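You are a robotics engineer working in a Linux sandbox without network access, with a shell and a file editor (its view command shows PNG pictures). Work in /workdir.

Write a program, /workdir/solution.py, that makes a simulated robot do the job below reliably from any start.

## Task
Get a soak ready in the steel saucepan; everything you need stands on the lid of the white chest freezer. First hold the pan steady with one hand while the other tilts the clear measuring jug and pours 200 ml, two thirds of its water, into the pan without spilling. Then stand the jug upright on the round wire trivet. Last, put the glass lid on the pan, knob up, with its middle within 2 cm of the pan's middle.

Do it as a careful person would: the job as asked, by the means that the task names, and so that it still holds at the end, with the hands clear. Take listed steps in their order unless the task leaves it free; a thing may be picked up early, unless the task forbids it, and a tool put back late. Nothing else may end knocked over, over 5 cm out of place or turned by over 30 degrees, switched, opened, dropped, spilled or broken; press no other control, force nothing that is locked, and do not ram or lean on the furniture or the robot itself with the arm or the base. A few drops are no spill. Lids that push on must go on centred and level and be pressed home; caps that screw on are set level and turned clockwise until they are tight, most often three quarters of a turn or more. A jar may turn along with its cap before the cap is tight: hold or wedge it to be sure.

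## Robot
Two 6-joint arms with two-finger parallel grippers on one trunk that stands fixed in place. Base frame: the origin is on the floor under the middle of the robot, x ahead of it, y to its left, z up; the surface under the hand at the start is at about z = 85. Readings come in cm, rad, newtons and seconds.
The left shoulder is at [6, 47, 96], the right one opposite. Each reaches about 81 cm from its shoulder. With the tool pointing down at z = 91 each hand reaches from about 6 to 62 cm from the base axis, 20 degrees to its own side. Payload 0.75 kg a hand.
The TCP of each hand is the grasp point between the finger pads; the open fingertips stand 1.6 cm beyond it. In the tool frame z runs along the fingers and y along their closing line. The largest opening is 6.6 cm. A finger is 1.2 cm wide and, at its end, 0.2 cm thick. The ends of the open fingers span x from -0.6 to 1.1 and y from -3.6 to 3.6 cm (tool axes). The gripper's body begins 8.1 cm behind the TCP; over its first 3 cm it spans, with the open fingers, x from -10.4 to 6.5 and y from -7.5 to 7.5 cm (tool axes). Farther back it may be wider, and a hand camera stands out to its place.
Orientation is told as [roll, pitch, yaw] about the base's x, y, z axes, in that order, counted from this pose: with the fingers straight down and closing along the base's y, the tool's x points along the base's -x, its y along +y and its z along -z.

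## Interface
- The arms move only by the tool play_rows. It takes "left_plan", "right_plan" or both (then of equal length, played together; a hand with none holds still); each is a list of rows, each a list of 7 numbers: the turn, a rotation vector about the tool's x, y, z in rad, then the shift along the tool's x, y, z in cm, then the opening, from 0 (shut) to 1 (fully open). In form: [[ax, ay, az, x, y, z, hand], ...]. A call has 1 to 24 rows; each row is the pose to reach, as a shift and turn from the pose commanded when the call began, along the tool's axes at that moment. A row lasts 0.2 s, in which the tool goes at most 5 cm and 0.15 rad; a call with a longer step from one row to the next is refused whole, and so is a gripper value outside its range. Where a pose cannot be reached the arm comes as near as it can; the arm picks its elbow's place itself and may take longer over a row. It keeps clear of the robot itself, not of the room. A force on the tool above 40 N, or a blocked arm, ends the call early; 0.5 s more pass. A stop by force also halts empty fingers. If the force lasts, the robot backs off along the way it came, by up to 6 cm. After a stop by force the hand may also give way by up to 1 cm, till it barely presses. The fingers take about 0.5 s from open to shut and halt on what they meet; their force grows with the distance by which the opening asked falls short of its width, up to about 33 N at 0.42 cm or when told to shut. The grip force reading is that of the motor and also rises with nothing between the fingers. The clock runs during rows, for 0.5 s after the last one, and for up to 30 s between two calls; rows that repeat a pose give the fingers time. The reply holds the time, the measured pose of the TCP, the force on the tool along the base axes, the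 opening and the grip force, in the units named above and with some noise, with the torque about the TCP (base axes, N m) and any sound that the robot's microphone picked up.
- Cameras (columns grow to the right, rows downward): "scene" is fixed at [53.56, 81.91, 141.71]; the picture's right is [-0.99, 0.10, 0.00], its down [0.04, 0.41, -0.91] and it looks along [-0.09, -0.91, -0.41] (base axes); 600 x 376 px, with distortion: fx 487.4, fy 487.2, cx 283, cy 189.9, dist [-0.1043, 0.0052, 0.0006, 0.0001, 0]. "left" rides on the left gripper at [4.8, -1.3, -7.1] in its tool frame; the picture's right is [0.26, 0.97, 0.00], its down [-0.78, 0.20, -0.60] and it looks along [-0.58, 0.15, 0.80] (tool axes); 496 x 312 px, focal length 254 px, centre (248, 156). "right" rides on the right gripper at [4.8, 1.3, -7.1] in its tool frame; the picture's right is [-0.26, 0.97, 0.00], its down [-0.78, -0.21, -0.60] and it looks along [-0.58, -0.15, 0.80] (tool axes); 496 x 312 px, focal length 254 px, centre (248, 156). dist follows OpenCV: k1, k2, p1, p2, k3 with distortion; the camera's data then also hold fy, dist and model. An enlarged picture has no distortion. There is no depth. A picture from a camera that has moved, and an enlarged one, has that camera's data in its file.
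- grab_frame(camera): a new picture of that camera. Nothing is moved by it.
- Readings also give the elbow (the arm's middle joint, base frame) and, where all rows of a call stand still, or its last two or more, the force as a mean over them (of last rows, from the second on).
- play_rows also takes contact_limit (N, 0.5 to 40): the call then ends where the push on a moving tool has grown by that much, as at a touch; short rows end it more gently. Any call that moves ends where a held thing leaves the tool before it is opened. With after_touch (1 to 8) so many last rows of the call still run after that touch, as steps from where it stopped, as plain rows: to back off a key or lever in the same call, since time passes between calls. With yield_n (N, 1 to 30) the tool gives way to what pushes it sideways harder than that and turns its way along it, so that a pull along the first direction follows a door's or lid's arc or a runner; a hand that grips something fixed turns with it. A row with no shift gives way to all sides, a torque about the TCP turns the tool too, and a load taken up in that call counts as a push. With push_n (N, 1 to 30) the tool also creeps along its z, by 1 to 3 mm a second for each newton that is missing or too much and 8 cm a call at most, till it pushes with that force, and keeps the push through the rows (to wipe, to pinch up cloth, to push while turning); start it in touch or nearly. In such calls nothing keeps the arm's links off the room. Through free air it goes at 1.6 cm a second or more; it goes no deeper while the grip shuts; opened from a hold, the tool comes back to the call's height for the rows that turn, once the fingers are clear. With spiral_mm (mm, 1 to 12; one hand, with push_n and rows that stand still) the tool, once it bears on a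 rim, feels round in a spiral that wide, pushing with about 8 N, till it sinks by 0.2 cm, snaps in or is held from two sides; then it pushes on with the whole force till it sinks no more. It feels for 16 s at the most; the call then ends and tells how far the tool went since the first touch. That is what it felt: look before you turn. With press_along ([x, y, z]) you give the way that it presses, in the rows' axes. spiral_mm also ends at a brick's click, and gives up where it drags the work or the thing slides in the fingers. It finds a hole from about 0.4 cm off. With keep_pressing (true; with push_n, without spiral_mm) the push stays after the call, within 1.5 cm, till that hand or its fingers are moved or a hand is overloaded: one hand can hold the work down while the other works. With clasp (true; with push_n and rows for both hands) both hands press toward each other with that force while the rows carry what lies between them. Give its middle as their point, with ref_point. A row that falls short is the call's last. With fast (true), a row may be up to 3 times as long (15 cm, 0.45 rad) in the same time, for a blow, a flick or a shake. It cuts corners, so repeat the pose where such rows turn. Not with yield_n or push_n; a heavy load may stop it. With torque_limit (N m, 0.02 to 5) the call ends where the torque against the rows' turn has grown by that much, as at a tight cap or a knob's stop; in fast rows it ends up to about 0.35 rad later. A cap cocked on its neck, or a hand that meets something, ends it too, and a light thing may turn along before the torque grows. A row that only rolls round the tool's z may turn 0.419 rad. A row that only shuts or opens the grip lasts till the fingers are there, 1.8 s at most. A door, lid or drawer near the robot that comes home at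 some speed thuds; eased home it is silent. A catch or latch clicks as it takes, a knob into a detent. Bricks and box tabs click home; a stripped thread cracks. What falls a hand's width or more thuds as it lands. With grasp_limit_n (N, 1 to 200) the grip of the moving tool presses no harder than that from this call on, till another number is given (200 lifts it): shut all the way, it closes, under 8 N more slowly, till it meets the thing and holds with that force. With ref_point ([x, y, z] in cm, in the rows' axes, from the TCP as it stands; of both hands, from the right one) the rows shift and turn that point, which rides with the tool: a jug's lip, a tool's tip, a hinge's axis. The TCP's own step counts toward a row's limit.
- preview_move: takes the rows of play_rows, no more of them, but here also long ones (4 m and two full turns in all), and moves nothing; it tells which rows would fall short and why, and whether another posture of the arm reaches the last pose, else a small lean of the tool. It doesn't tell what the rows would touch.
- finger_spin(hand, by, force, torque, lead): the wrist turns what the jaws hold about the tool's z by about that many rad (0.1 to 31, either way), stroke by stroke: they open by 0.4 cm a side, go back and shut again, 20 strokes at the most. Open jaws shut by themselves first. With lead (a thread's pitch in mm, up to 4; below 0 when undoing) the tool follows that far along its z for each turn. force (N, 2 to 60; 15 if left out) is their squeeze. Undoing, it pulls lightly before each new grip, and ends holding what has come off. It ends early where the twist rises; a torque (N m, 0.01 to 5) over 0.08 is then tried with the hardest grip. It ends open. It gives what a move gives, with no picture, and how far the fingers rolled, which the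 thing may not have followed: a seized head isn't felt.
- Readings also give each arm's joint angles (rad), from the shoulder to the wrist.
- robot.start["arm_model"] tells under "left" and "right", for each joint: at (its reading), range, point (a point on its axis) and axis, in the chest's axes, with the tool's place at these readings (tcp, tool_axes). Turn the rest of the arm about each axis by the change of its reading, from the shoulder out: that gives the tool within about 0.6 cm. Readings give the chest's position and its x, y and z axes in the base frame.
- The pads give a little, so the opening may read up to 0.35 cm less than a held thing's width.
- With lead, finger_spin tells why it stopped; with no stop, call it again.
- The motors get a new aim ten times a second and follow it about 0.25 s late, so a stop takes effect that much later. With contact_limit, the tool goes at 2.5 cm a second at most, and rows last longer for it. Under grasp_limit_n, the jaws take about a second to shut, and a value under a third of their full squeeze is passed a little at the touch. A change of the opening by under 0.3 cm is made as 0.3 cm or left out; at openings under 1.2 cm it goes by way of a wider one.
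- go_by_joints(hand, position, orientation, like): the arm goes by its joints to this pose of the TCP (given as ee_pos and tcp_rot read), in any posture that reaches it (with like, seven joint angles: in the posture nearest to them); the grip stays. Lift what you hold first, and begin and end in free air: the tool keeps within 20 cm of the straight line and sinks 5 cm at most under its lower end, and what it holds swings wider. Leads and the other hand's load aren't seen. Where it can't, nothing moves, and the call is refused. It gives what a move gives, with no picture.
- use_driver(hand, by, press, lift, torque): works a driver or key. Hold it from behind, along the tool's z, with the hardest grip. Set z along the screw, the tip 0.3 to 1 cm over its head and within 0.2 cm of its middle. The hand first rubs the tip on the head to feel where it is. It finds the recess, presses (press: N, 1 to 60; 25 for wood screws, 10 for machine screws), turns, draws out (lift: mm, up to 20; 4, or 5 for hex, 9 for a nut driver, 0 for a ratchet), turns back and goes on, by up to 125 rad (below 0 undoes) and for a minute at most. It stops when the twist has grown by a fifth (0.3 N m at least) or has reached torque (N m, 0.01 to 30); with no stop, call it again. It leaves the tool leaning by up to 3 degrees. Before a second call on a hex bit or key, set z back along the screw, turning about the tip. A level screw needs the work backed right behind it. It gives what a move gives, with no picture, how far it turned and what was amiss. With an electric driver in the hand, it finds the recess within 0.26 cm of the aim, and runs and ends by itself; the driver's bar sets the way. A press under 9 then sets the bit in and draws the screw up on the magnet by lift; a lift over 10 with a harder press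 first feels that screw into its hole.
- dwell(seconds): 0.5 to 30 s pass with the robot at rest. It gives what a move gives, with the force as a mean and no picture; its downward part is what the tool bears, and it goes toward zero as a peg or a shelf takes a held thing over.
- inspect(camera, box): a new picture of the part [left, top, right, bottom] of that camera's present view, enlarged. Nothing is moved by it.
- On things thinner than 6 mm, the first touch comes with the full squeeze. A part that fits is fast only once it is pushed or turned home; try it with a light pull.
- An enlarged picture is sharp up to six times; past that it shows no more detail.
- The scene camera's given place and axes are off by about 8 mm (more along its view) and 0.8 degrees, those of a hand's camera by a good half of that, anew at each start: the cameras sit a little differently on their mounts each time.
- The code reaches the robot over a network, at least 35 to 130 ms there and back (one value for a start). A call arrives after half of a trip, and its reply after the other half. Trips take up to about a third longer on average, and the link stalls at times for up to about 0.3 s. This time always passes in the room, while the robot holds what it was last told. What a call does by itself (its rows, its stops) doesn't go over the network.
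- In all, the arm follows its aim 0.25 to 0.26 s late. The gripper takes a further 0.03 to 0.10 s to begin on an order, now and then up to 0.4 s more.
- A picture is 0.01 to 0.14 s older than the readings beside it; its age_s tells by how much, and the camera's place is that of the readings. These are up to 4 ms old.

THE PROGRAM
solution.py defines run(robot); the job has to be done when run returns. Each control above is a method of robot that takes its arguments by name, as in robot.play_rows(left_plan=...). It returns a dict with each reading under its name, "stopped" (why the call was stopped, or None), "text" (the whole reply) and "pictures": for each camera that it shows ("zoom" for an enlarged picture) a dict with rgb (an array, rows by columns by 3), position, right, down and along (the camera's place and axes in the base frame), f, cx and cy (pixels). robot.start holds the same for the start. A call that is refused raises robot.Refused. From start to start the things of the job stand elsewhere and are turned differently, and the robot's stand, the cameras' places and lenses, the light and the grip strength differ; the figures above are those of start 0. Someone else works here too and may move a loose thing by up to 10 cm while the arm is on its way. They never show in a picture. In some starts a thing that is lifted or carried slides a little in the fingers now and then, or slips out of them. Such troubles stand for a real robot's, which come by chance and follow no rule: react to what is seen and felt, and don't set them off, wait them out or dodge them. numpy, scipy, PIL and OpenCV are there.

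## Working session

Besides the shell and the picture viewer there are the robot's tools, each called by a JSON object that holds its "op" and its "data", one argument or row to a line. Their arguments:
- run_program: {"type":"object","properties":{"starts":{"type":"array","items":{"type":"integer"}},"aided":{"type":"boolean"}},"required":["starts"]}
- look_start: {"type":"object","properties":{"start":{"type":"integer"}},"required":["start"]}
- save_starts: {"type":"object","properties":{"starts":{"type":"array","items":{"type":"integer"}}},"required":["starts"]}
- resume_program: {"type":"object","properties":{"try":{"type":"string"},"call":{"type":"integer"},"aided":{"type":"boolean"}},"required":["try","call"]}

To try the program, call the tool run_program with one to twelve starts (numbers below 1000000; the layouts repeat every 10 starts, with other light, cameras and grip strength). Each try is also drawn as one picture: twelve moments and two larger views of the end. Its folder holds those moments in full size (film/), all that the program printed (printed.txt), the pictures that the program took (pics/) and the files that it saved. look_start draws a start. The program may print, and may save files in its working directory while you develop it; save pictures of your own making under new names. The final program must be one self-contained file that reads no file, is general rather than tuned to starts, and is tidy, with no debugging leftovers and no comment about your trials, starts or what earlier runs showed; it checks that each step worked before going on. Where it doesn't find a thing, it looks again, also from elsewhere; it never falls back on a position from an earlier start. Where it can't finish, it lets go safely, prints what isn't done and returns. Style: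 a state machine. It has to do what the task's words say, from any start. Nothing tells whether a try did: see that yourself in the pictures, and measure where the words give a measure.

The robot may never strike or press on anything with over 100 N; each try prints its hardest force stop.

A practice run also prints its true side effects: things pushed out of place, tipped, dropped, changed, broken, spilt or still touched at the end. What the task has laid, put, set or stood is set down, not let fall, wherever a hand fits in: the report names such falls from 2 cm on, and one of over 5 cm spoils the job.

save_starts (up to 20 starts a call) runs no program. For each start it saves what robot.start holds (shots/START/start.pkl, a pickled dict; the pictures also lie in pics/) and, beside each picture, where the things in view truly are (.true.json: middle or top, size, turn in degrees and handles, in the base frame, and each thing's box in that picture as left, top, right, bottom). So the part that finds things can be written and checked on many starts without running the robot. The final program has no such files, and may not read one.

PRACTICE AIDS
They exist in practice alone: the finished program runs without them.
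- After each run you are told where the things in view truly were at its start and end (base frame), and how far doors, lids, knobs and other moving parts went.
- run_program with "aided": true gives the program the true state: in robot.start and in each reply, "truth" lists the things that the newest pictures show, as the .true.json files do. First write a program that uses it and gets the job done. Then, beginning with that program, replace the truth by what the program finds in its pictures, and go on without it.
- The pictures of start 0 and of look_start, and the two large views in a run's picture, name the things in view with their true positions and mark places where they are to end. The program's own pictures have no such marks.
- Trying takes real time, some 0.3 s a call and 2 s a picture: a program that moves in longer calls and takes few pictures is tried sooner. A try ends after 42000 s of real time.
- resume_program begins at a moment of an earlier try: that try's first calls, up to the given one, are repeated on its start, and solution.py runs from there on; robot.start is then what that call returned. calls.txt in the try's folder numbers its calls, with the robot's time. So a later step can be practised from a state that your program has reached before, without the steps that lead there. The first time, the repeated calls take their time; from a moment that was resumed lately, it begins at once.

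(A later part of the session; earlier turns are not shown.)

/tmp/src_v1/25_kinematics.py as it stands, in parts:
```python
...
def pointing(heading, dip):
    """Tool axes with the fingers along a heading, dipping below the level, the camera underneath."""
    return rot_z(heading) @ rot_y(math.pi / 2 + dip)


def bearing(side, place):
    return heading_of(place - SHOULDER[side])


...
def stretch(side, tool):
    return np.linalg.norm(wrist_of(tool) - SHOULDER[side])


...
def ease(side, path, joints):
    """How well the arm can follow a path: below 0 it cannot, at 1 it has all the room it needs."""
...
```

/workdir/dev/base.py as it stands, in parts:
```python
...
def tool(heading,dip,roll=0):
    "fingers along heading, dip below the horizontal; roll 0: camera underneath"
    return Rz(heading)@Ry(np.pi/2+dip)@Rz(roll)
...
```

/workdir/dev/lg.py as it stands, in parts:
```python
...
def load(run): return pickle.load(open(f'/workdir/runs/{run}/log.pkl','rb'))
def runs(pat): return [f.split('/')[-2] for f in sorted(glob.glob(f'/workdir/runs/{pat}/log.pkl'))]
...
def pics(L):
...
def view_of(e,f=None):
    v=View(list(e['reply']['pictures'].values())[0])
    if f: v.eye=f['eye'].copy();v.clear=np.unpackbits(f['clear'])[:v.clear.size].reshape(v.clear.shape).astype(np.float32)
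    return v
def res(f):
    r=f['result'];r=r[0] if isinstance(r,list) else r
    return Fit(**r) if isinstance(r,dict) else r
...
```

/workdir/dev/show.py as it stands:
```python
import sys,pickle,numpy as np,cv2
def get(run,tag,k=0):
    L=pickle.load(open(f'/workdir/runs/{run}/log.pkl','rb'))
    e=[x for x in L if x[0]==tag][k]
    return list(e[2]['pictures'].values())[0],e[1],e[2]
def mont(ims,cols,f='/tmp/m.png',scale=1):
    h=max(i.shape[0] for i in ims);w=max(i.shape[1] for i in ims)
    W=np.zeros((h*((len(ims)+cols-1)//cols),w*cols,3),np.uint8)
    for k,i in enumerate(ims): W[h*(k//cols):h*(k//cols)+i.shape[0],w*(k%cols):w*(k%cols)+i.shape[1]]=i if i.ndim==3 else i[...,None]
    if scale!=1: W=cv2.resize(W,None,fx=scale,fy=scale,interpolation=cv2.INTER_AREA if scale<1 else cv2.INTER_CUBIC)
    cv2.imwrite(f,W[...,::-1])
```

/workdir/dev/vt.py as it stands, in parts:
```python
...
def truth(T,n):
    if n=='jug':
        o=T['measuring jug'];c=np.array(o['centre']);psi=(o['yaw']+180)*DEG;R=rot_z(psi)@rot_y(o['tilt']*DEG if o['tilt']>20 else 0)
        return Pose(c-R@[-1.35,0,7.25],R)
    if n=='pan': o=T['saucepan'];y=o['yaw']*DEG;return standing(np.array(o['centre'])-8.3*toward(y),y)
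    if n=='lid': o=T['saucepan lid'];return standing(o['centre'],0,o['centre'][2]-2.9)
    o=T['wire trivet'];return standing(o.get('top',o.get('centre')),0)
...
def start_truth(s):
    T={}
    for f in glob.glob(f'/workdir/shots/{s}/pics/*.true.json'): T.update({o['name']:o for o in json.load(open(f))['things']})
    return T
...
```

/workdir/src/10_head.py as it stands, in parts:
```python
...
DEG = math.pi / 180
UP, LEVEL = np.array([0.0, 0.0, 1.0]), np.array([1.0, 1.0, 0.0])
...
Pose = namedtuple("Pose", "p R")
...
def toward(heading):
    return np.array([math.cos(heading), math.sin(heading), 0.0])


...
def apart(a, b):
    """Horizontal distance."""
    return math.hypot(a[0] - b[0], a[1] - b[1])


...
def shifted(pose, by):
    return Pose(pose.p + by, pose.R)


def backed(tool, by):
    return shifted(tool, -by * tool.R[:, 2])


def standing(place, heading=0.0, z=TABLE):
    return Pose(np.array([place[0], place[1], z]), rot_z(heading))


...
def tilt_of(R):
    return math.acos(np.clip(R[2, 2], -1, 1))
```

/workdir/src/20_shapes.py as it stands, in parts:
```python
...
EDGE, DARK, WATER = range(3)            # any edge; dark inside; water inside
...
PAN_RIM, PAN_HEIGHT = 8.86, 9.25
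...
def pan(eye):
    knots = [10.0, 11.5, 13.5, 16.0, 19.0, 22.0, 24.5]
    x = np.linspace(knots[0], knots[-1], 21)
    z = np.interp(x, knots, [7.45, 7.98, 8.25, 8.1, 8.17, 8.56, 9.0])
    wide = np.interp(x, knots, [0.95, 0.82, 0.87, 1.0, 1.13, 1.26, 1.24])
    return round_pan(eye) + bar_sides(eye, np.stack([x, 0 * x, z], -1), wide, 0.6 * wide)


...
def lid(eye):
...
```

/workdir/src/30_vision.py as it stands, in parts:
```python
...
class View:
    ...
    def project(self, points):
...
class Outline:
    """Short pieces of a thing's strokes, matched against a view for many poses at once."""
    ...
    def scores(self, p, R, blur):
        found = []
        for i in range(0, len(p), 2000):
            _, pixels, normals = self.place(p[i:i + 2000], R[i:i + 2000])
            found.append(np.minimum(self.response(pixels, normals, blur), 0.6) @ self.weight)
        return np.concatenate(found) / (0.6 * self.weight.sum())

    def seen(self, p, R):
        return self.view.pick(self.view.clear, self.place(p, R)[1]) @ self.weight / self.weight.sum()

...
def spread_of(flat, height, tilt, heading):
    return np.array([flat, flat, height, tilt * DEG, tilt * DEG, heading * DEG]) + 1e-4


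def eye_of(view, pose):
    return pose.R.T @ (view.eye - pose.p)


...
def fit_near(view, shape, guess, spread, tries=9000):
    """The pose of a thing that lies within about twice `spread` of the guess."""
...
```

```bash
cd /workdir && python3 dev/lg.py 018_start120 105 140 | cut -c1-190; grep -l "left the tool\|does not hold" runs/*/printed.txt | while read f; do echo $f; grep "left the tool\|does not hold" $f | cut -c1-110; done
```

```text
105 LEAVE_PAN go_b r  117.8 [ 34.39  -2.32 109.18] gap 6.59 F [ -8.  -12.2  -4.3] q [ 1.    0.27  1.19  0.02  1.19 -0.03] 
106 LEAVE_PAN play r 1 118.5 [ 34.54  -2.1  109.07] gap 6.59 F [3.1 4.1 7.8] q [ 1.    0.27  1.2   0.02  1.17 -0.04] 
107 LEAVE_PAN grab_frame right 
     find_round round_pan 0.65 1.00 [0.27 1.75 1.63] [ -3.7  -3.4 179.1] cpu 0.1
     fit_turned pan 0.68 0.96 [0.45 1.8  1.52] [ 1.9 -3.1 -1.3] cpu 0.1
     fit_near pan 0.69 0.96 [0.33 1.77 1.62] [ 2.2 -2.9 -0.8] cpu 0.2
108 TAKE_LID inspect scene 
     fit_near lid 0.55 1.00 [-0.42  0.63 -0.8 ] [-0.8 -0.3 -7. ] cpu 0.2
109 TAKE_LID go_b l  120.7 [ 55.43  24.39 109.14] gap 6.59 F [-18.2   8.3 -10.3] q [ 0.43  0.4   0.97  0.01  1.37 -0.02] 
110 TAKE_LID play l 2 121.7 [ 55.89  24.28 104.09] gap 6.59 F [12.9 -5.6  7.2] q [ 0.42  0.39  1.14  0.01  1.21 -0.02] 
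111 TAKE_LID grab_frame left 
     find_round lid 0.57 0.91 [-0.95  0.61 -1.51] [ 0.3  4.4 -1.7] cpu 0.1
     fit_near lid 0.57 0.91 [-0.99  0.63 -1.47] [ 0.2  4.4 -7. ] cpu 0.2
112 TAKE_LID play l 2 123.3 [ 55.69  24.35 109.18] gap 6.59 F [-19.3   8.7 -11.4] q [ 0.42  0.4   0.96  0.01  1.36 -0.02] 
113 TAKE_LID go_b l  124.5 [ 62.62  19.56 108.91] gap 6.59 F [-18.5   9.5  -6.2] q [0.45 0.49 0.95 0.   0.94 0.  ] 
114 TAKE_LID play l 4 125.9 [64.36 18.63 99.18] gap 6.59 F [ 4.2 -0.4  6.7] q [ 0.45  0.57  1.15 -0.    0.65  0.  ] 
115 TAKE_LID play l 1 126.7 [64.43 18.49 99.12] gap 6.59 F [ 6.7 -2.   6.2] q [ 0.45  0.58  1.15 -0.    0.64  0.  ] 
116 TAKE_LID grab_frame left 
     fit_near lid 0.66 0.54 [-0.18  0.67 -1.12] [ 0.8  3.3 -7. ] cpu 0.2
     fit_near lid 0.65 0.53 [-0.13  0.7  -1.12] [ 1.   2.4 -7. ] cpu 0.2
117 TAKE_LID play l 4 128.4 [68.2  16.33 92.98] gap 6.59 F [-25.8  12.3  -3. ] q [ 0.46  0.84  0.85  0.02  0.72 -0.01] 
118 TAKE_LID play l 1 129.2 [68.66 16.13 93.57] gap 6.59 F [-27.3  13.2  -2.7] q [ 0.45  0.87  0.78  0.02  0.77 -0.01] 
119 TAKE_LID grab_frame left 
     fit_near lid 0.69 0.69 [ 0.02  0.6  -0.75] [ 1.3  3.  -7. ] cpu 0.2
     fit_near lid 0.68 0.69 [ 0.01  0.6  -0.75] [ 1.3  3.  -7.1] cpu 0.2
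120 TAKE_LID inspect scene 
     fit_near lid 0.59 0.87 [-0.38  0.75 -0.83] [-0.8 -0.2 -7. ] cpu 0.2
121 TAKE_LID play l 6 131.7 [72.48 14.36 91.38] gap 6.59 F [-22.6  10.2  10.4] q [0.46 0.96 0.79 0.   0.41 0.01] 
122 TAKE_LID play l 2 132.6 [72.7  14.33 91.35] gap 6.59 F [-8.6  2.9 18.4] q [ 0.46  0.97  0.79 -0.01  0.39  0.02] 
123 TAKE_LID play l 2 133.6 [72.72 14.23 91.32] gap 6.59 F [-26.9  10.7  19.6] q [0.46 0.98 0.78 0.01 0.41 0.  ] 
124 TAKE_LID play l 7 135.8 [72.67 14.1  91.24] gap 3.99 F [-21.6  10.   18.7] q [ 0.46  0.98  0.77 -0.01  0.41  0.  ] 
125 PLACE_LID play l 13 139.1 [68.07 16.9  96.07] gap 3.99 F [ 27.4 -14.3  -4.9] q [ 0.45  0.73  1.01 -0.01  0.56 -0.01] 
126 PLACE_LID play l 8 141.2 [ 68.74  16.38 104.1 ] gap 3.99 F [  0.7   0.2 -12.1] q [ 0.46  0.68  0.9  -0.01  0.6  -0.  ] 
127 PLACE_LID play l 9 143.7 [ 51.86  17.51 106.52] gap 3.99 F [17.3 -9.  -2.3] q [ 0.36  0.2   1.61  1.    0.76 -1.29] 
128 PLACE_LID play l 2 145.5 [ 51.65  18.03 104.99] gap 0.0 F [-5.4  0.2 -2.4] q [ 0.36  0.2   1.65  0.99  0.73 -1.33] stopped in row 2 (left hand): the held thing left the tool; the command
129 PLACE_LID dwel r  146.5 [ 34.56  -2.11 108.66] gap 6.59 F [-3.7 -5.2 -4.7] q [ 1.    0.27  1.21  0.02  1.17 -0.04] 
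130 PLACE_LID play r 4 148.1 [ 34.56  -2.1  108.63] gap 4.0 F [4.1 6.  4.8] q [ 1.    0.27  1.21  0.02  1.17 -0.04] 
131 PLACE_LID dwel r  149.2 [ 34.56  -2.11 108.62] gap 4.0 F [2.4 6.6 4. ] q [ 1.    0.27  1.21  0.02  1.16 -0.04] 
132 PLACE_LID play l 4 151.4 [ 51.64  17.99 105.07] gap 6.57 F [ 3.1 -1.6  2.3] q [ 0.36  0.2   1.65  1.    0.73 -1.33] 
133 PLACE_LID play l 6 153.1 [ 49.32  22.94 108.11] gap 6.57 F [14.7 -4.5  0.9] q [ 0.25  0.06  1.73  0.98  0.86 -1.33] 
134 PLACE_LID play l 1 153.9 [ 49.09  23.07 108.67] gap 6.57 F [-0.8 -1.7 -9.1] q [ 0.25  0.05  1.71  0.95  0.88 -1.3 ] 
135 TAKE_LID inspect scene 
     fit_near lid 0.09 0.99 [21.13 -0.26 -5.34] [-0.2  0.4 -7. ] cpu 0.1
136 TAKE_LID inspect scene 
     find_round lid 0.42 1.00 [ 4.68 23.22 -8.52] [-0.9 -0.4  3.7] cpu 0.2
137 TAKE_LID inspect scene 
     fit_near lid 0.30 0.52 [ 4.16 22.45 -8.34] [-1.6 -0.1  3.7] cpu 0.2
138 TAKE_LID inspect scene 
     fit_near lid 0.30 0.53 [ 4.2  22.57 -8.37] [-1.5 -0.1  2.7] cpu 0.1
139 TAKE_LID inspect scene 
     fit_near lid 0.30 0.52 [ 4.23 22.71 -8.43] [-1.6 -0.1  3.2] cpu 0.1
140 TAKE_LID go_b l  157.1 [ 55.85  24.1  109.2 ] gap 6.57 F [-19.9   9.9 -12.6] q [ 0.43  0.41  0.94  0.01  1.37 -0.03] 
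runs/008_start101/printed.txt
PLACE_LID: the left arm was stopped: stopped in row 12 (left hand): the held thing left the tool; the commande
Recovering: the left hand does not hold the lid
runs/008_start108/printed.txt
TURN_JUG: the right arm was stopped: stopped in row 9 (right hand): the held thing left the tool; the commande
Recovering: the right hand does not hold the jug
runs/018_start120/printed.txt
PLACE_LID: the left arm was stopped: stopped in row 2 (left hand): the held thing left the tool; the commanded
Recovering: the left hand does not hold the lid
```

```bash
cd /workdir && grep -c "left the tool" runs/*/calls.txt | grep -v ":0"; cat /tmp/ev.py; cat /tmp/pe.py; cat /tmp/pt.py
```

```text
import sys;sys.path.insert(0,'/workdir/dev')
from mock import *
def move(n,d):
    def f(m,h): m.W[n]=shifted(m.W[n],np.r_[d,0.])
    return f
def drop(m,h):
    n=m.held[h][0];m.held[h]=None;m.gap[h]=0;m.W[n]=standing(m.W[n].p,heading_of(m.W[n].R[:,0]));return True
stop=lambda m,h:True
for name,s,ev in [('pan far',0,{('HOLD_PAN',1,2):move('pan',[3,9])}),('pan near',9,{('HOLD_PAN',1,2):move('pan',[5,-5])}),('jug',5,{('TURN_JUG',1,2):move('jug',[7,-2])}),('jug2',1,{('TAKE_JUG',1,3):move('jug',[0,-9])}),
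   ('lid',0,{('TAKE_LID',1,2):move('lid',[0,-7])}),('lid2',8,{('TAKE_LID',1,2):move('lid',[-5,8])}),('trivet',2,{('PLACE_JUG',1,1):move('trivet',[5,-7])}),('pan late',2,{('PLACE_LID',1,2):move('pan',[5,6])}),
   ('drop jug',2,{('POUR',1,1):drop}),('drop jug late',2,{('PLACE_JUG',1,1):drop}),('drop lid',2,{('PLACE_LID',1,1):drop}),('stop pour',2,{('POUR',1,6):stop}),('stop pinch',3,{('TURN_JUG',1,7):stop}),('stop lid',3,{('PLACE_LID',1,3):stop}),
   ('give up',3,{('PLACE_LID',k,2):stop for k in range(1,9)}),('give up2',3,{('PLACE_JUG',k,1):stop for k in range(1,9)})]:
    print('##',name);trial(s,ev)
import sys;sys.path.insert(0,'/workdir/dev')
from vt import *
q=np.array([.8,.5,1.2,0,.5,0])
for p in ((47,12.2),(47,2.2),(52.8,16.9),(54,19),(57,12),(47,22),(40,20),(40,-4),(55,-3),(38,8)):
    pl=standing(p,np.pi);b=bearing('right',pl.p)
    print(p,round(apart(pl.p,SHOULDER['right'])),' '.join(f"{d}:{ease('right',[compose(pouring(pl,b+d*DEG,t),JUG_HOLD) for t in range(0,81,10)],q):.2f}" for d in range(20,121,10)))
# tilt of the jug round the pour: program's estimate, truth (from the box height and handle), commanded
import sys;sys.path.insert(0,'/workdir/dev')
from lg import *
for run in sum((runs(p) for p in sys.argv[1:]),[]):
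    L=load(run);C=None;out=[];prev=None
    for e in L:
        if e['kind']=='sight': C=tool_of(last['last'],'right').R.T@e['after'][1];ok=e['ok']
        if e['kind']=='state' and e['name']=='survey': out.append(f"fill {e['fill']:.0f}")
        if e['kind']=='fit' and e['fn']=='water_level' and e['state']=='MEASURE': out.append(f"W{volume_at(e['result'][0]):.0f}/{e['result'][1]:.2f}")
        if e['kind']=='call':
            last=e
            if e['state']=='POUR' and C is not None and e['name']=='play_rows':
                o=e['truth']['measuring jug'];t=tool_of(e['last'],'right');est=tilt_of(t.R@C)/DEG
                if o['tilt']>44:
                    J=tj(e['truth']);lip=J.p+J.R@LIP-truth(e['truth'],'pan').p
                    out.append(f"{e['n']}@{e['last']['clock']} est{est:.1f} true{o['tilt']} g{e['last']['right_finger_gap']:.2f}"+(f" lip{np.round(lip,1)}" if o['tilt']>60 else ''))
    print(run[-3:],' | '.join(out))
```

```bash
cd /workdir && cat > /tmp/so.py <<'E'
import sys;sys.path.insert(0,'/workdir/dev')
from lg import *
for run in sys.argv[1:]:
    L=[e for e in load(run) if e['kind']=='call']
    for i,e in enumerate(L):
        if e['reply'].get('stopped') and 'left the tool' in e['reply']['stopped']:
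            for k in L[i-4:i+8]:
                r=k['last'];h='left' if e['state'].endswith('LID') else 'right'
                o=k['truth']['saucepan lid' if h=='left' else 'measuring jug']
                print(run,k['n'],k['name'][:5],r['clock'],np.array(r[h+'_ee_pos']),r[h+'_finger_gap'],o['centre'],o['tilt'],k['truth']['saucepan']['centre'])
E
python3 /tmp/so.py 008_start101 008_start108 018_start120
```

```text
008_start101 103 inspe 97.1 [67.31 20.03 93.55] 6.55 [70.8, 18.1, 87.9] 0 [38.5, 12.5, 89.9]
008_start101 104 play_ 99.4 [70.93 18.64 89.92] 6.55 [70.8, 18.1, 87.9] 0 [38.5, 12.5, 89.9]
008_start101 105 play_ 100.2 [70.83 18.39 89.69] 6.55 [70.8, 18.1, 87.9] 0 [38.5, 12.5, 89.9]
008_start101 106 play_ 102.4 [70.88 18.3  89.87] 3.82 [70.8, 18.0, 87.9] 0 [38.5, 12.5, 89.9]
008_start101 107 play_ 105.7 [67.3  19.85 98.9 ] 0.0 [68.9, 19.1, 87.9] 0 [38.5, 12.5, 89.9]
008_start101 108 dwell 106.8 [67.25 19.86 98.86] 0.0 [68.9, 19.1, 87.9] 0 [38.5, 12.5, 89.9]
008_start101 109 play_ 108.3 [67.25 19.86 98.87] 0.0 [68.9, 19.1, 87.9] 0 [38.5, 12.5, 89.9]
008_start101 110 dwell 109.4 [67.25 19.86 98.88] 0.0 [68.9, 19.1, 87.9] 0 [38.5, 12.5, 89.9]
008_start101 111 play_ 111.5 [67.24 19.86 98.87] 6.55 [68.9, 19.1, 87.9] 0 [38.5, 12.5, 89.9]
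008_start101 112 play_ 113.3 [ 63.34  21.6  102.98] 6.55 [68.9, 19.1, 87.9] 0 [38.5, 12.5, 89.9]
008_start101 113 play_ 114.2 [ 62.65  21.92 108.36] 6.55 [68.9, 19.1, 87.9] 0 [38.5, 12.5, 89.9]
008_start101 114 inspe 114.2 [ 62.65  21.92 108.36] 6.55 [68.9, 19.1, 87.9] 0 [38.5, 12.5, 89.9]
008_start108 26 play_ 16.8 [ 34.96 -18.18  97.97] 4.61 [37.4, -13.0, 92.2] 0 [38.7, 12.3, 89.9]
008_start108 27 play_ 18.9 [ 35.02 -18.15  97.92] 0.25 [37.1, -13.1, 92.3] 0 [38.7, 12.3, 89.9]
008_start108 28 play_ 20.1 [ 34.73 -18.42  99.  ] 0.25 [36.6, -13.5, 93.1] 2 [38.7, 12.3, 89.9]
008_start108 29 play_ 21.1 [ 35.03 -18.24  99.49] 0.25 [37.0, -13.3, 93.6] 2 [38.7, 12.3, 89.9]
008_start108 30 play_ 23.9 [ 38.16 -19.56 101.11] 0.0 [39.0, -6.5, 92.4] 2 [38.8, 12.4, 89.9]
008_start108 31 dwell 24.9 [ 38.16 -19.56 101.1 ] 0.0 [42.8, -4.5, 92.5] 1 [38.8, 12.4, 89.9]
008_start108 32 play_ 26.9 [ 38.15 -19.56 101.08] 4.0 [42.2, -3.8, 92.2] 0 [38.8, 12.4, 89.9]
008_start108 33 play_ 28.5 [ 37.99 -19.77 104.99] 4.0 [42.2, -3.8, 92.2] 0 [38.8, 12.4, 89.9]
008_start108 34 play_ 29.4 [ 38.01 -19.94 109.58] 4.0 [42.2, -3.8, 92.2] 0 [38.8, 12.4, 89.9]
008_start108 35 dwell 30.5 [ 38.   -19.93 109.67] 4.0 [42.2, -3.8, 92.2] 0 [38.8, 12.4, 89.9]
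008_start108 36 inspe 30.5 [ 38.   -19.93 109.67] 4.0 [42.2, -3.8, 92.2] 0 [38.8, 12.4, 89.9]
008_start108 37 go_by 32.3 [ 36.88 -14.26 109.42] 4.0 [42.2, -3.8, 92.2] 0 [38.8, 12.4, 89.9]
018_start120 124 play_ 135.8 [72.67 14.1  91.24] 3.99 [72.7, 13.3, 87.9] 0 [47.9, 19.8, 89.9]
018_start120 125 play_ 139.1 [68.07 16.9  96.07] 3.99 [68.8, 15.9, 92.8] 17 [44.5, 20.5, 89.9]
018_start120 126 play_ 141.2 [ 68.74  16.38 104.1 ] 3.99 [69.5, 15.3, 101.0] 18 [44.5, 20.5, 89.9]
018_start120 127 play_ 143.7 [ 51.86  17.51 106.52] 3.99 [52.3, 16.3, 102.9] 16 [44.5, 20.5, 89.9]
018_start120 128 play_ 145.5 [ 51.65  18.03 104.99] 0.0 [52.3, 17.3, 97.0] 12 [44.4, 20.6, 89.9]
018_start120 129 dwell 146.5 [ 51.66  18.04 105.  ] 0.0 [52.3, 17.3, 97.0] 12 [44.4, 20.6, 89.9]
018_start120 130 play_ 148.1 [ 51.67  18.04 105.02] 0.0 [52.3, 17.3, 97.0] 12 [44.4, 20.6, 89.9]
018_start120 131 dwell 149.2 [ 51.67  18.04 105.03] 0.0 [52.3, 17.3, 97.0] 12 [44.4, 20.6, 89.9]
018_start120 132 play_ 151.4 [ 51.64  17.99 105.07] 6.57 [52.3, 17.3, 97.0] 12 [44.4, 20.6, 89.9]
018_start120 133 play_ 153.1 [ 49.32  22.94 108.11] 6.57 [52.3, 17.3, 97.0] 12 [44.4, 20.6, 89.9]
018_start120 134 play_ 153.9 [ 49.09  23.07 108.67] 6.57 [52.3, 17.3, 97.0] 12 [44.4, 20.6, 89.9]
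018_start120 135 inspe 153.9 [ 49.09  23.07 108.67] 6.57 [52.3, 17.3, 97.0] 12 [44.4, 20.6, 89.9]
```

```bash
cd /workdir && cat > /tmp/di.py <<'E'
import sys;sys.path.insert(0,'/workdir/dev')
from lg import *
for run in runs('00[3-8]*')+runs('01[68]*')+runs('02[1-9]*')+runs('0[3-9]*'):
    try: L=load(run)
    except Exception as e: continue
    prev=None
    for e in L:
        if isinstance(e,dict):
            if e['kind']!='call': continue
            T=e['truth'];tag=(e['n'],e['state'],e['last']['clock'],e['last']['left_finger_gap'],e['last']['right_finger_gap'])
        else: continue
        cur={k:np.array(T[k].get('centre',T[k].get('top'))) for k in('measuring jug','saucepan','saucepan lid','wire trivet') if k in T}
        if prev:
            for k in cur:
                if k in prev and apart(cur[k],prev[k])>3 and abs(cur[k][2]-prev[k][2])<.3 and cur[k][2]<92.5: print(run,k,prev[k],cur[k]-prev[k],tag)
        prev=cur
    del L
E
python3 /tmp/di.py
```

```text
Traceback (most recent call last):
  File "/tmp/di.py", line 9, in <module>
    if e['kind']!='call': continue
       ~^^^^^^^^
KeyError: 'kind'
```

```bash
cd /workdir && sed -i "s/e\['kind'\]!='call'/e.get('kind')!='call'/" /tmp/di.py && python3 /tmp/di.py
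```

```text
008_start100 saucepan lid [72.1 14.  87.9] [-2.6  4.4  0. ] (106, 'TAKE_LID', 104.0, 6.59, 3.28)
018_start120 saucepan [38.7 12.3 89.9] [4.  3.2 0. ] (24, 'HOLD_PAN', 15.1, 6.59, 6.59)
018_start120 saucepan [44.5 17.  89.9] [-16.1  -0.3   0. ] (44, 'HOLD_PAN', 42.1, 2.13, 4.0)
018_start120 saucepan [27.9 16.9 89.9] [15.9  0.4  0. ] (98, 'LEAVE_PAN', 108.3, 2.14, 6.59)
018_start120 saucepan [44.4 17.1 89.9] [3.  1.5 0. ] (121, 'TAKE_LID', 131.7, 6.59, 6.59)
018_start120 saucepan [47.9 19.8 89.9] [-3.4  0.7  0. ] (125, 'PLACE_LID', 139.1, 3.99, 6.59)
```

```bash
cd /workdir && cat > /tmp/kh.py <<'E'
import sys;sys.path.insert(0,'/workdir/dev')
from vt import *
HULL=np.array([[0,y,-8,2.3] for y in (-6,-3,0,3,6)]+[[5.4,-1.4,-8.1,1.5]]+[[0,0,-z,3.0] for z in range(11,24,3)])
def room(tool,pan):
    c=tool.p+HULL[:,:3]@tool.R.T-pan.p
    return np.min(np.hypot(np.maximum(np.hypot(c[:,0],c[:,1])-PAN_RIM,0),np.maximum(c[:,2]-PAN_HEIGHT,0))-HULL[:,3])
q=np.array([.4,.5,1.2,0,.8,0])
def plan(lid,pan):
    best=[]
    for dip,off in itertools.product(range(20,91,5),range(-45,46,15)):
        h=Pose(lid.p+5.27*UP,pointing(bearing('left',lid.p)+off*DEG,dip*DEG))
        if stretch('left',h)>58.3: continue
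        path=[backed(h,b) for b in(13,9,6,3,0)]
        e=ease('left',path[::2],q);r=min(room(t,pan) for t in path)
        if e>.29: best.append((min(r,2.5)+2*min(e,.5)-.004*abs(off)-.003*abs(dip-45),r,e,dip,off))
    return max(best) if best else None
rng=np.random.default_rng(0)
for who in('none','pan','lid'):
  out=[]
  for s in range(10):
    T=start_truth(s);P,L,J,V=(truth(T,n) for n in('pan','lid','jug','trivet'))
    n=0
    while n<(1 if who=='none' else 40):
        d=rng.uniform(5,10)*toward(rng.uniform(0,6.3));p=shifted(P,d*(who=='pan'));l=shifted(L,d*(who=='lid'))
        if apart(p.p,l.p)<18.5 or (who=='pan' and apart(p.p,V.p)<20.5) or (who=='lid' and (apart(l.p,V.p)<20.5 or l.p[0]>75)): continue
        n+=1;b=plan(l,p);out.append(b[1] if b else -9)
        if who=='none': print(s,np.array(b))
  out=np.array(out);print(who,'unreach',np.mean(out==-9),'<0',np.mean((out<0)&(out>-9)),'<1',np.mean((out<1)&(out>-9)),'<2',np.mean((out<2)&(out>-9)))
print(np.array(plan(standing((72.1,14)),standing((52.8,16.9)))))
E
python3 /tmp/kh.py
```

```text
0 [  3.31   2.97   0.46  30.   -15.  ]
1 [ 3.48  3.84  0.61 40.    0.  ]
2 [ 3.48  7.47  0.62 40.    0.  ]
3 [ 3.5   3.15  0.61 45.    0.  ]
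4 [  3.36   2.5    0.52  40.   -30.  ]
5 [ 3.5   7.08  0.59 45.    0.  ]
6 [  3.4    5.93   0.53  30.   -15.  ]
7 [ 3.5   6.96  0.75 45.    0.  ]
8 [ 3.5   6.81  0.7  45.    0.  ]
9 [ 3.5   5.21  0.7  45.    0.  ]
none unreach 0.0 <0 0.0 <1 0.0 <2 0.0
pan unreach 0.0 <0 0.0275 <1 0.05 <2 0.0825
lid unreach 0.06 <0 0.0075 <1 0.0225 <2 0.08
[ -0.25  -1.06   0.46  30.   -15.  ]
```

```bash
cd /workdir && rm -rf /tmp/src_v2 && cp -r src /tmp/src_v2 && cat > /tmp/lp.py <<'E'
# lid fits on the pan: empty pan (false) and lid on it (true), hand and scene views
import sys;sys.path.insert(0,'/workdir/dev')
from lg import *
def knob(eye): return [s for s in lid(eye) if s.kind==DARK]
def ks(v,f):
    o=Outline(v,knob(eye_of(v,f)));return float(o.scores(f.p[None],f.R[None],1.0)[0])/max(float(o.seen(f.p[None],f.R[None])[0]),.25)
for run in runs('008_start10[0-79]')+runs('018*'):
    done=Counter();out=[]
    for e,fits in pics(load(run)):
        if not fits: continue
        T=e['truth'];cam=e['kw']['camera'];P=truth(T,'pan');L=truth(T,'lid');on=apart(P.p,L.p)<4 and L.p[2]<95
        if apart(P.p,L.p)<18 and not on: continue
        v=view_of(e,fits[0]);px=v.project(P.p+10*UP)
        if not(60<px[0]<v.size[0]-60 and 40<px[1]<v.size[1]-40) or np.linalg.norm(v.eye-P.p-10*UP)<22: continue
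        if done[cam,on]>=(3 if on else 1): continue
        done[cam,on]+=1
        f=fit_near(v,lid,shifted(P,8.6*UP),spread_of(2.0,1.3,9,4),15000)
        out.append(f"{e['n']}{cam[0]}{'+' if on else '-'} {f.score:.2f} k{ks(v,f):.2f}"+(f" t{tilt_of(f.R)/DEG:.0f}/{T['saucepan lid']['tilt']}" if on else ''))
    print(run[-3:],' | '.join(out))
E
python3 /tmp/lp.py
```

```text
100 1l- 0.38 k0.07 | 5s- 0.30 k-0.02 | 16r- 0.57 k0.00 | 150r+ 0.64 k0.73 t1/8
101 1l- 0.36 k0.10 | 5s- 0.37 k0.19 | 16r- 0.36 k0.19 | 156r+ 0.63 k0.74 t3/7
102 1l- 0.32 k0.16 | 2r- 0.17 k0.17 | 5s- 0.28 k0.01 | 134r+ 0.58 k0.76 t4/5
103 1l- 0.25 k0.13 | 2r- 0.16 k0.22 | 5s- 0.50 k-0.01 | 154r+ 0.64 k0.73 t2/7
104 1l- 0.35 k0.04 | 5s- 0.37 k0.17 | 16r- 0.35 k0.06 | 126r+ 0.52 k0.73 t4/7
105 1l- 0.34 k0.03 | 5s- 0.31 k-0.07 | 17r- 0.29 k0.20 | 159r+ 0.63 k0.71 t8/7
106 1l- 0.25 k0.23 | 2r- 0.19 k0.29 | 5s- 0.43 k0.12 | 135r+ 0.60 k0.80 t4/6
107 1l- 0.36 k0.07 | 5s- 0.36 k0.15 | 116r- 0.31 k0.06 | 151r+ 0.62 k0.77 t0/3
109 1l- 0.31 k0.14 | 2r- 0.17 k0.18 | 5s- 0.33 k0.03 | 161r+ 0.55 k0.71 t6/3
120 1l- 0.26 k0.00 | 5s- 0.44 k0.15 | 16r- 0.28 k0.31 | 136s+ 0.59 k0.72 t12/12 | 137s+ 0.32 k0.10 t19/12 | 138s+ 0.39 k0.45 t3/12 | 146l+ 0.33 k0.21 t8/12 | 152l+ 0.67 k0.82 t10/12 | 155l+ 0.70 k0.53 t10/12
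```

```bash
cd /workdir && cat > /tmp/lp2.py <<'E'
import sys;sys.path.insert(0,'/workdir/dev')
from lg import *
def knob(eye): return [s for s in lid(eye) if s.kind==DARK]
def ks(v,f):
    o=Outline(v,knob(eye_of(v,f)));return float(o.scores(f.p[None],f.R[None],1.0)[0])/max(float(o.seen(f.p[None],f.R[None])[0]),.25)
for run in runs('008_start10[0-79]')+runs('016*'):
    out=[]
    for e,fits in pics(load(run)):
        for f in fits:
            if f['shape']=='lid' and f['fn']=='fit_near':
                r=res(f);L=truth(e['truth'],'lid')
                if apart(r.p,L.p)<5: out.append(f"{e['kw']['camera'][0]}{r.score:.2f}/{ks(view_of(e,f),r):.2f}")
                break
    print(run[-3:],' '.join(out))
E
python3 /tmp/lp2.py
```

```text
100 s0.80/0.84 s0.80/0.84 l0.70/0.79 l0.69/0.82 l0.20/0.06 s0.78/0.79 l0.75/0.79 l0.71/0.83 l0.69/0.84 s0.68/0.57 r0.52/0.33 r0.48/0.31 r0.62/0.73
101 s0.84/0.78 s0.84/0.76 l0.76/0.80 l0.68/0.81 l0.70/0.88 s0.50/0.16 s0.79/0.72 l0.77/0.80 l0.68/0.81 l0.69/0.84 s0.55/0.33 r0.51/0.32 r0.51/0.32 r0.50/0.30 r0.51/0.31 r0.64/0.75
102 s0.73/0.88 s0.71/0.88 l0.76/0.79 l0.65/0.82 l0.70/0.78 s0.77/0.88 r0.48/0.26 r0.45/0.26 r0.47/0.25 r0.46/0.24 r0.64/0.76
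103 s0.75/0.87 s0.59/0.63 l0.73/0.81 l0.68/0.79 l0.64/0.78 s0.63/0.68 r0.47/0.30 r0.48/0.28 r0.63/0.73
104 s0.82/0.77 s0.82/0.77 l0.76/0.81 l0.74/0.84 l0.69/0.79 s0.59/0.39 r0.41/0.27 r0.43/0.32 r0.43/0.30 r0.57/0.71
105 s0.76/0.86 s0.75/0.87 l0.69/0.78 l0.68/0.81 l0.66/0.83 s0.78/0.85 r0.46/0.45 r0.40/0.33 r0.47/0.44 r0.40/0.28 r0.59/0.64
106 s0.81/0.91 s0.75/0.78 l0.70/0.76 l0.65/0.78 l0.68/0.80 s0.73/0.77 r0.46/0.30 r0.42/0.27 r0.47/0.29 r0.46/0.30 r0.71/0.80
107 s0.73/0.83 s0.73/0.83 l0.76/0.80 l0.66/0.84 l0.69/0.77 s0.66/0.49 r0.35/0.28 r0.43/0.27 r0.68/0.78
109 s0.55/0.70 s0.54/0.72 l0.74/0.78 l0.71/0.81 l0.67/0.80 s0.40/0.48 s0.38/0.47 s0.41/0.49 s0.40/0.49 r0.44/0.31 r0.45/0.31 r0.43/0.32 r0.44/0.32 r0.55/0.71
113 s0.70/0.84
115 s0.65/0.77
117 s0.69/0.74
118 s0.63/0.90
119 s0.70/0.88
```

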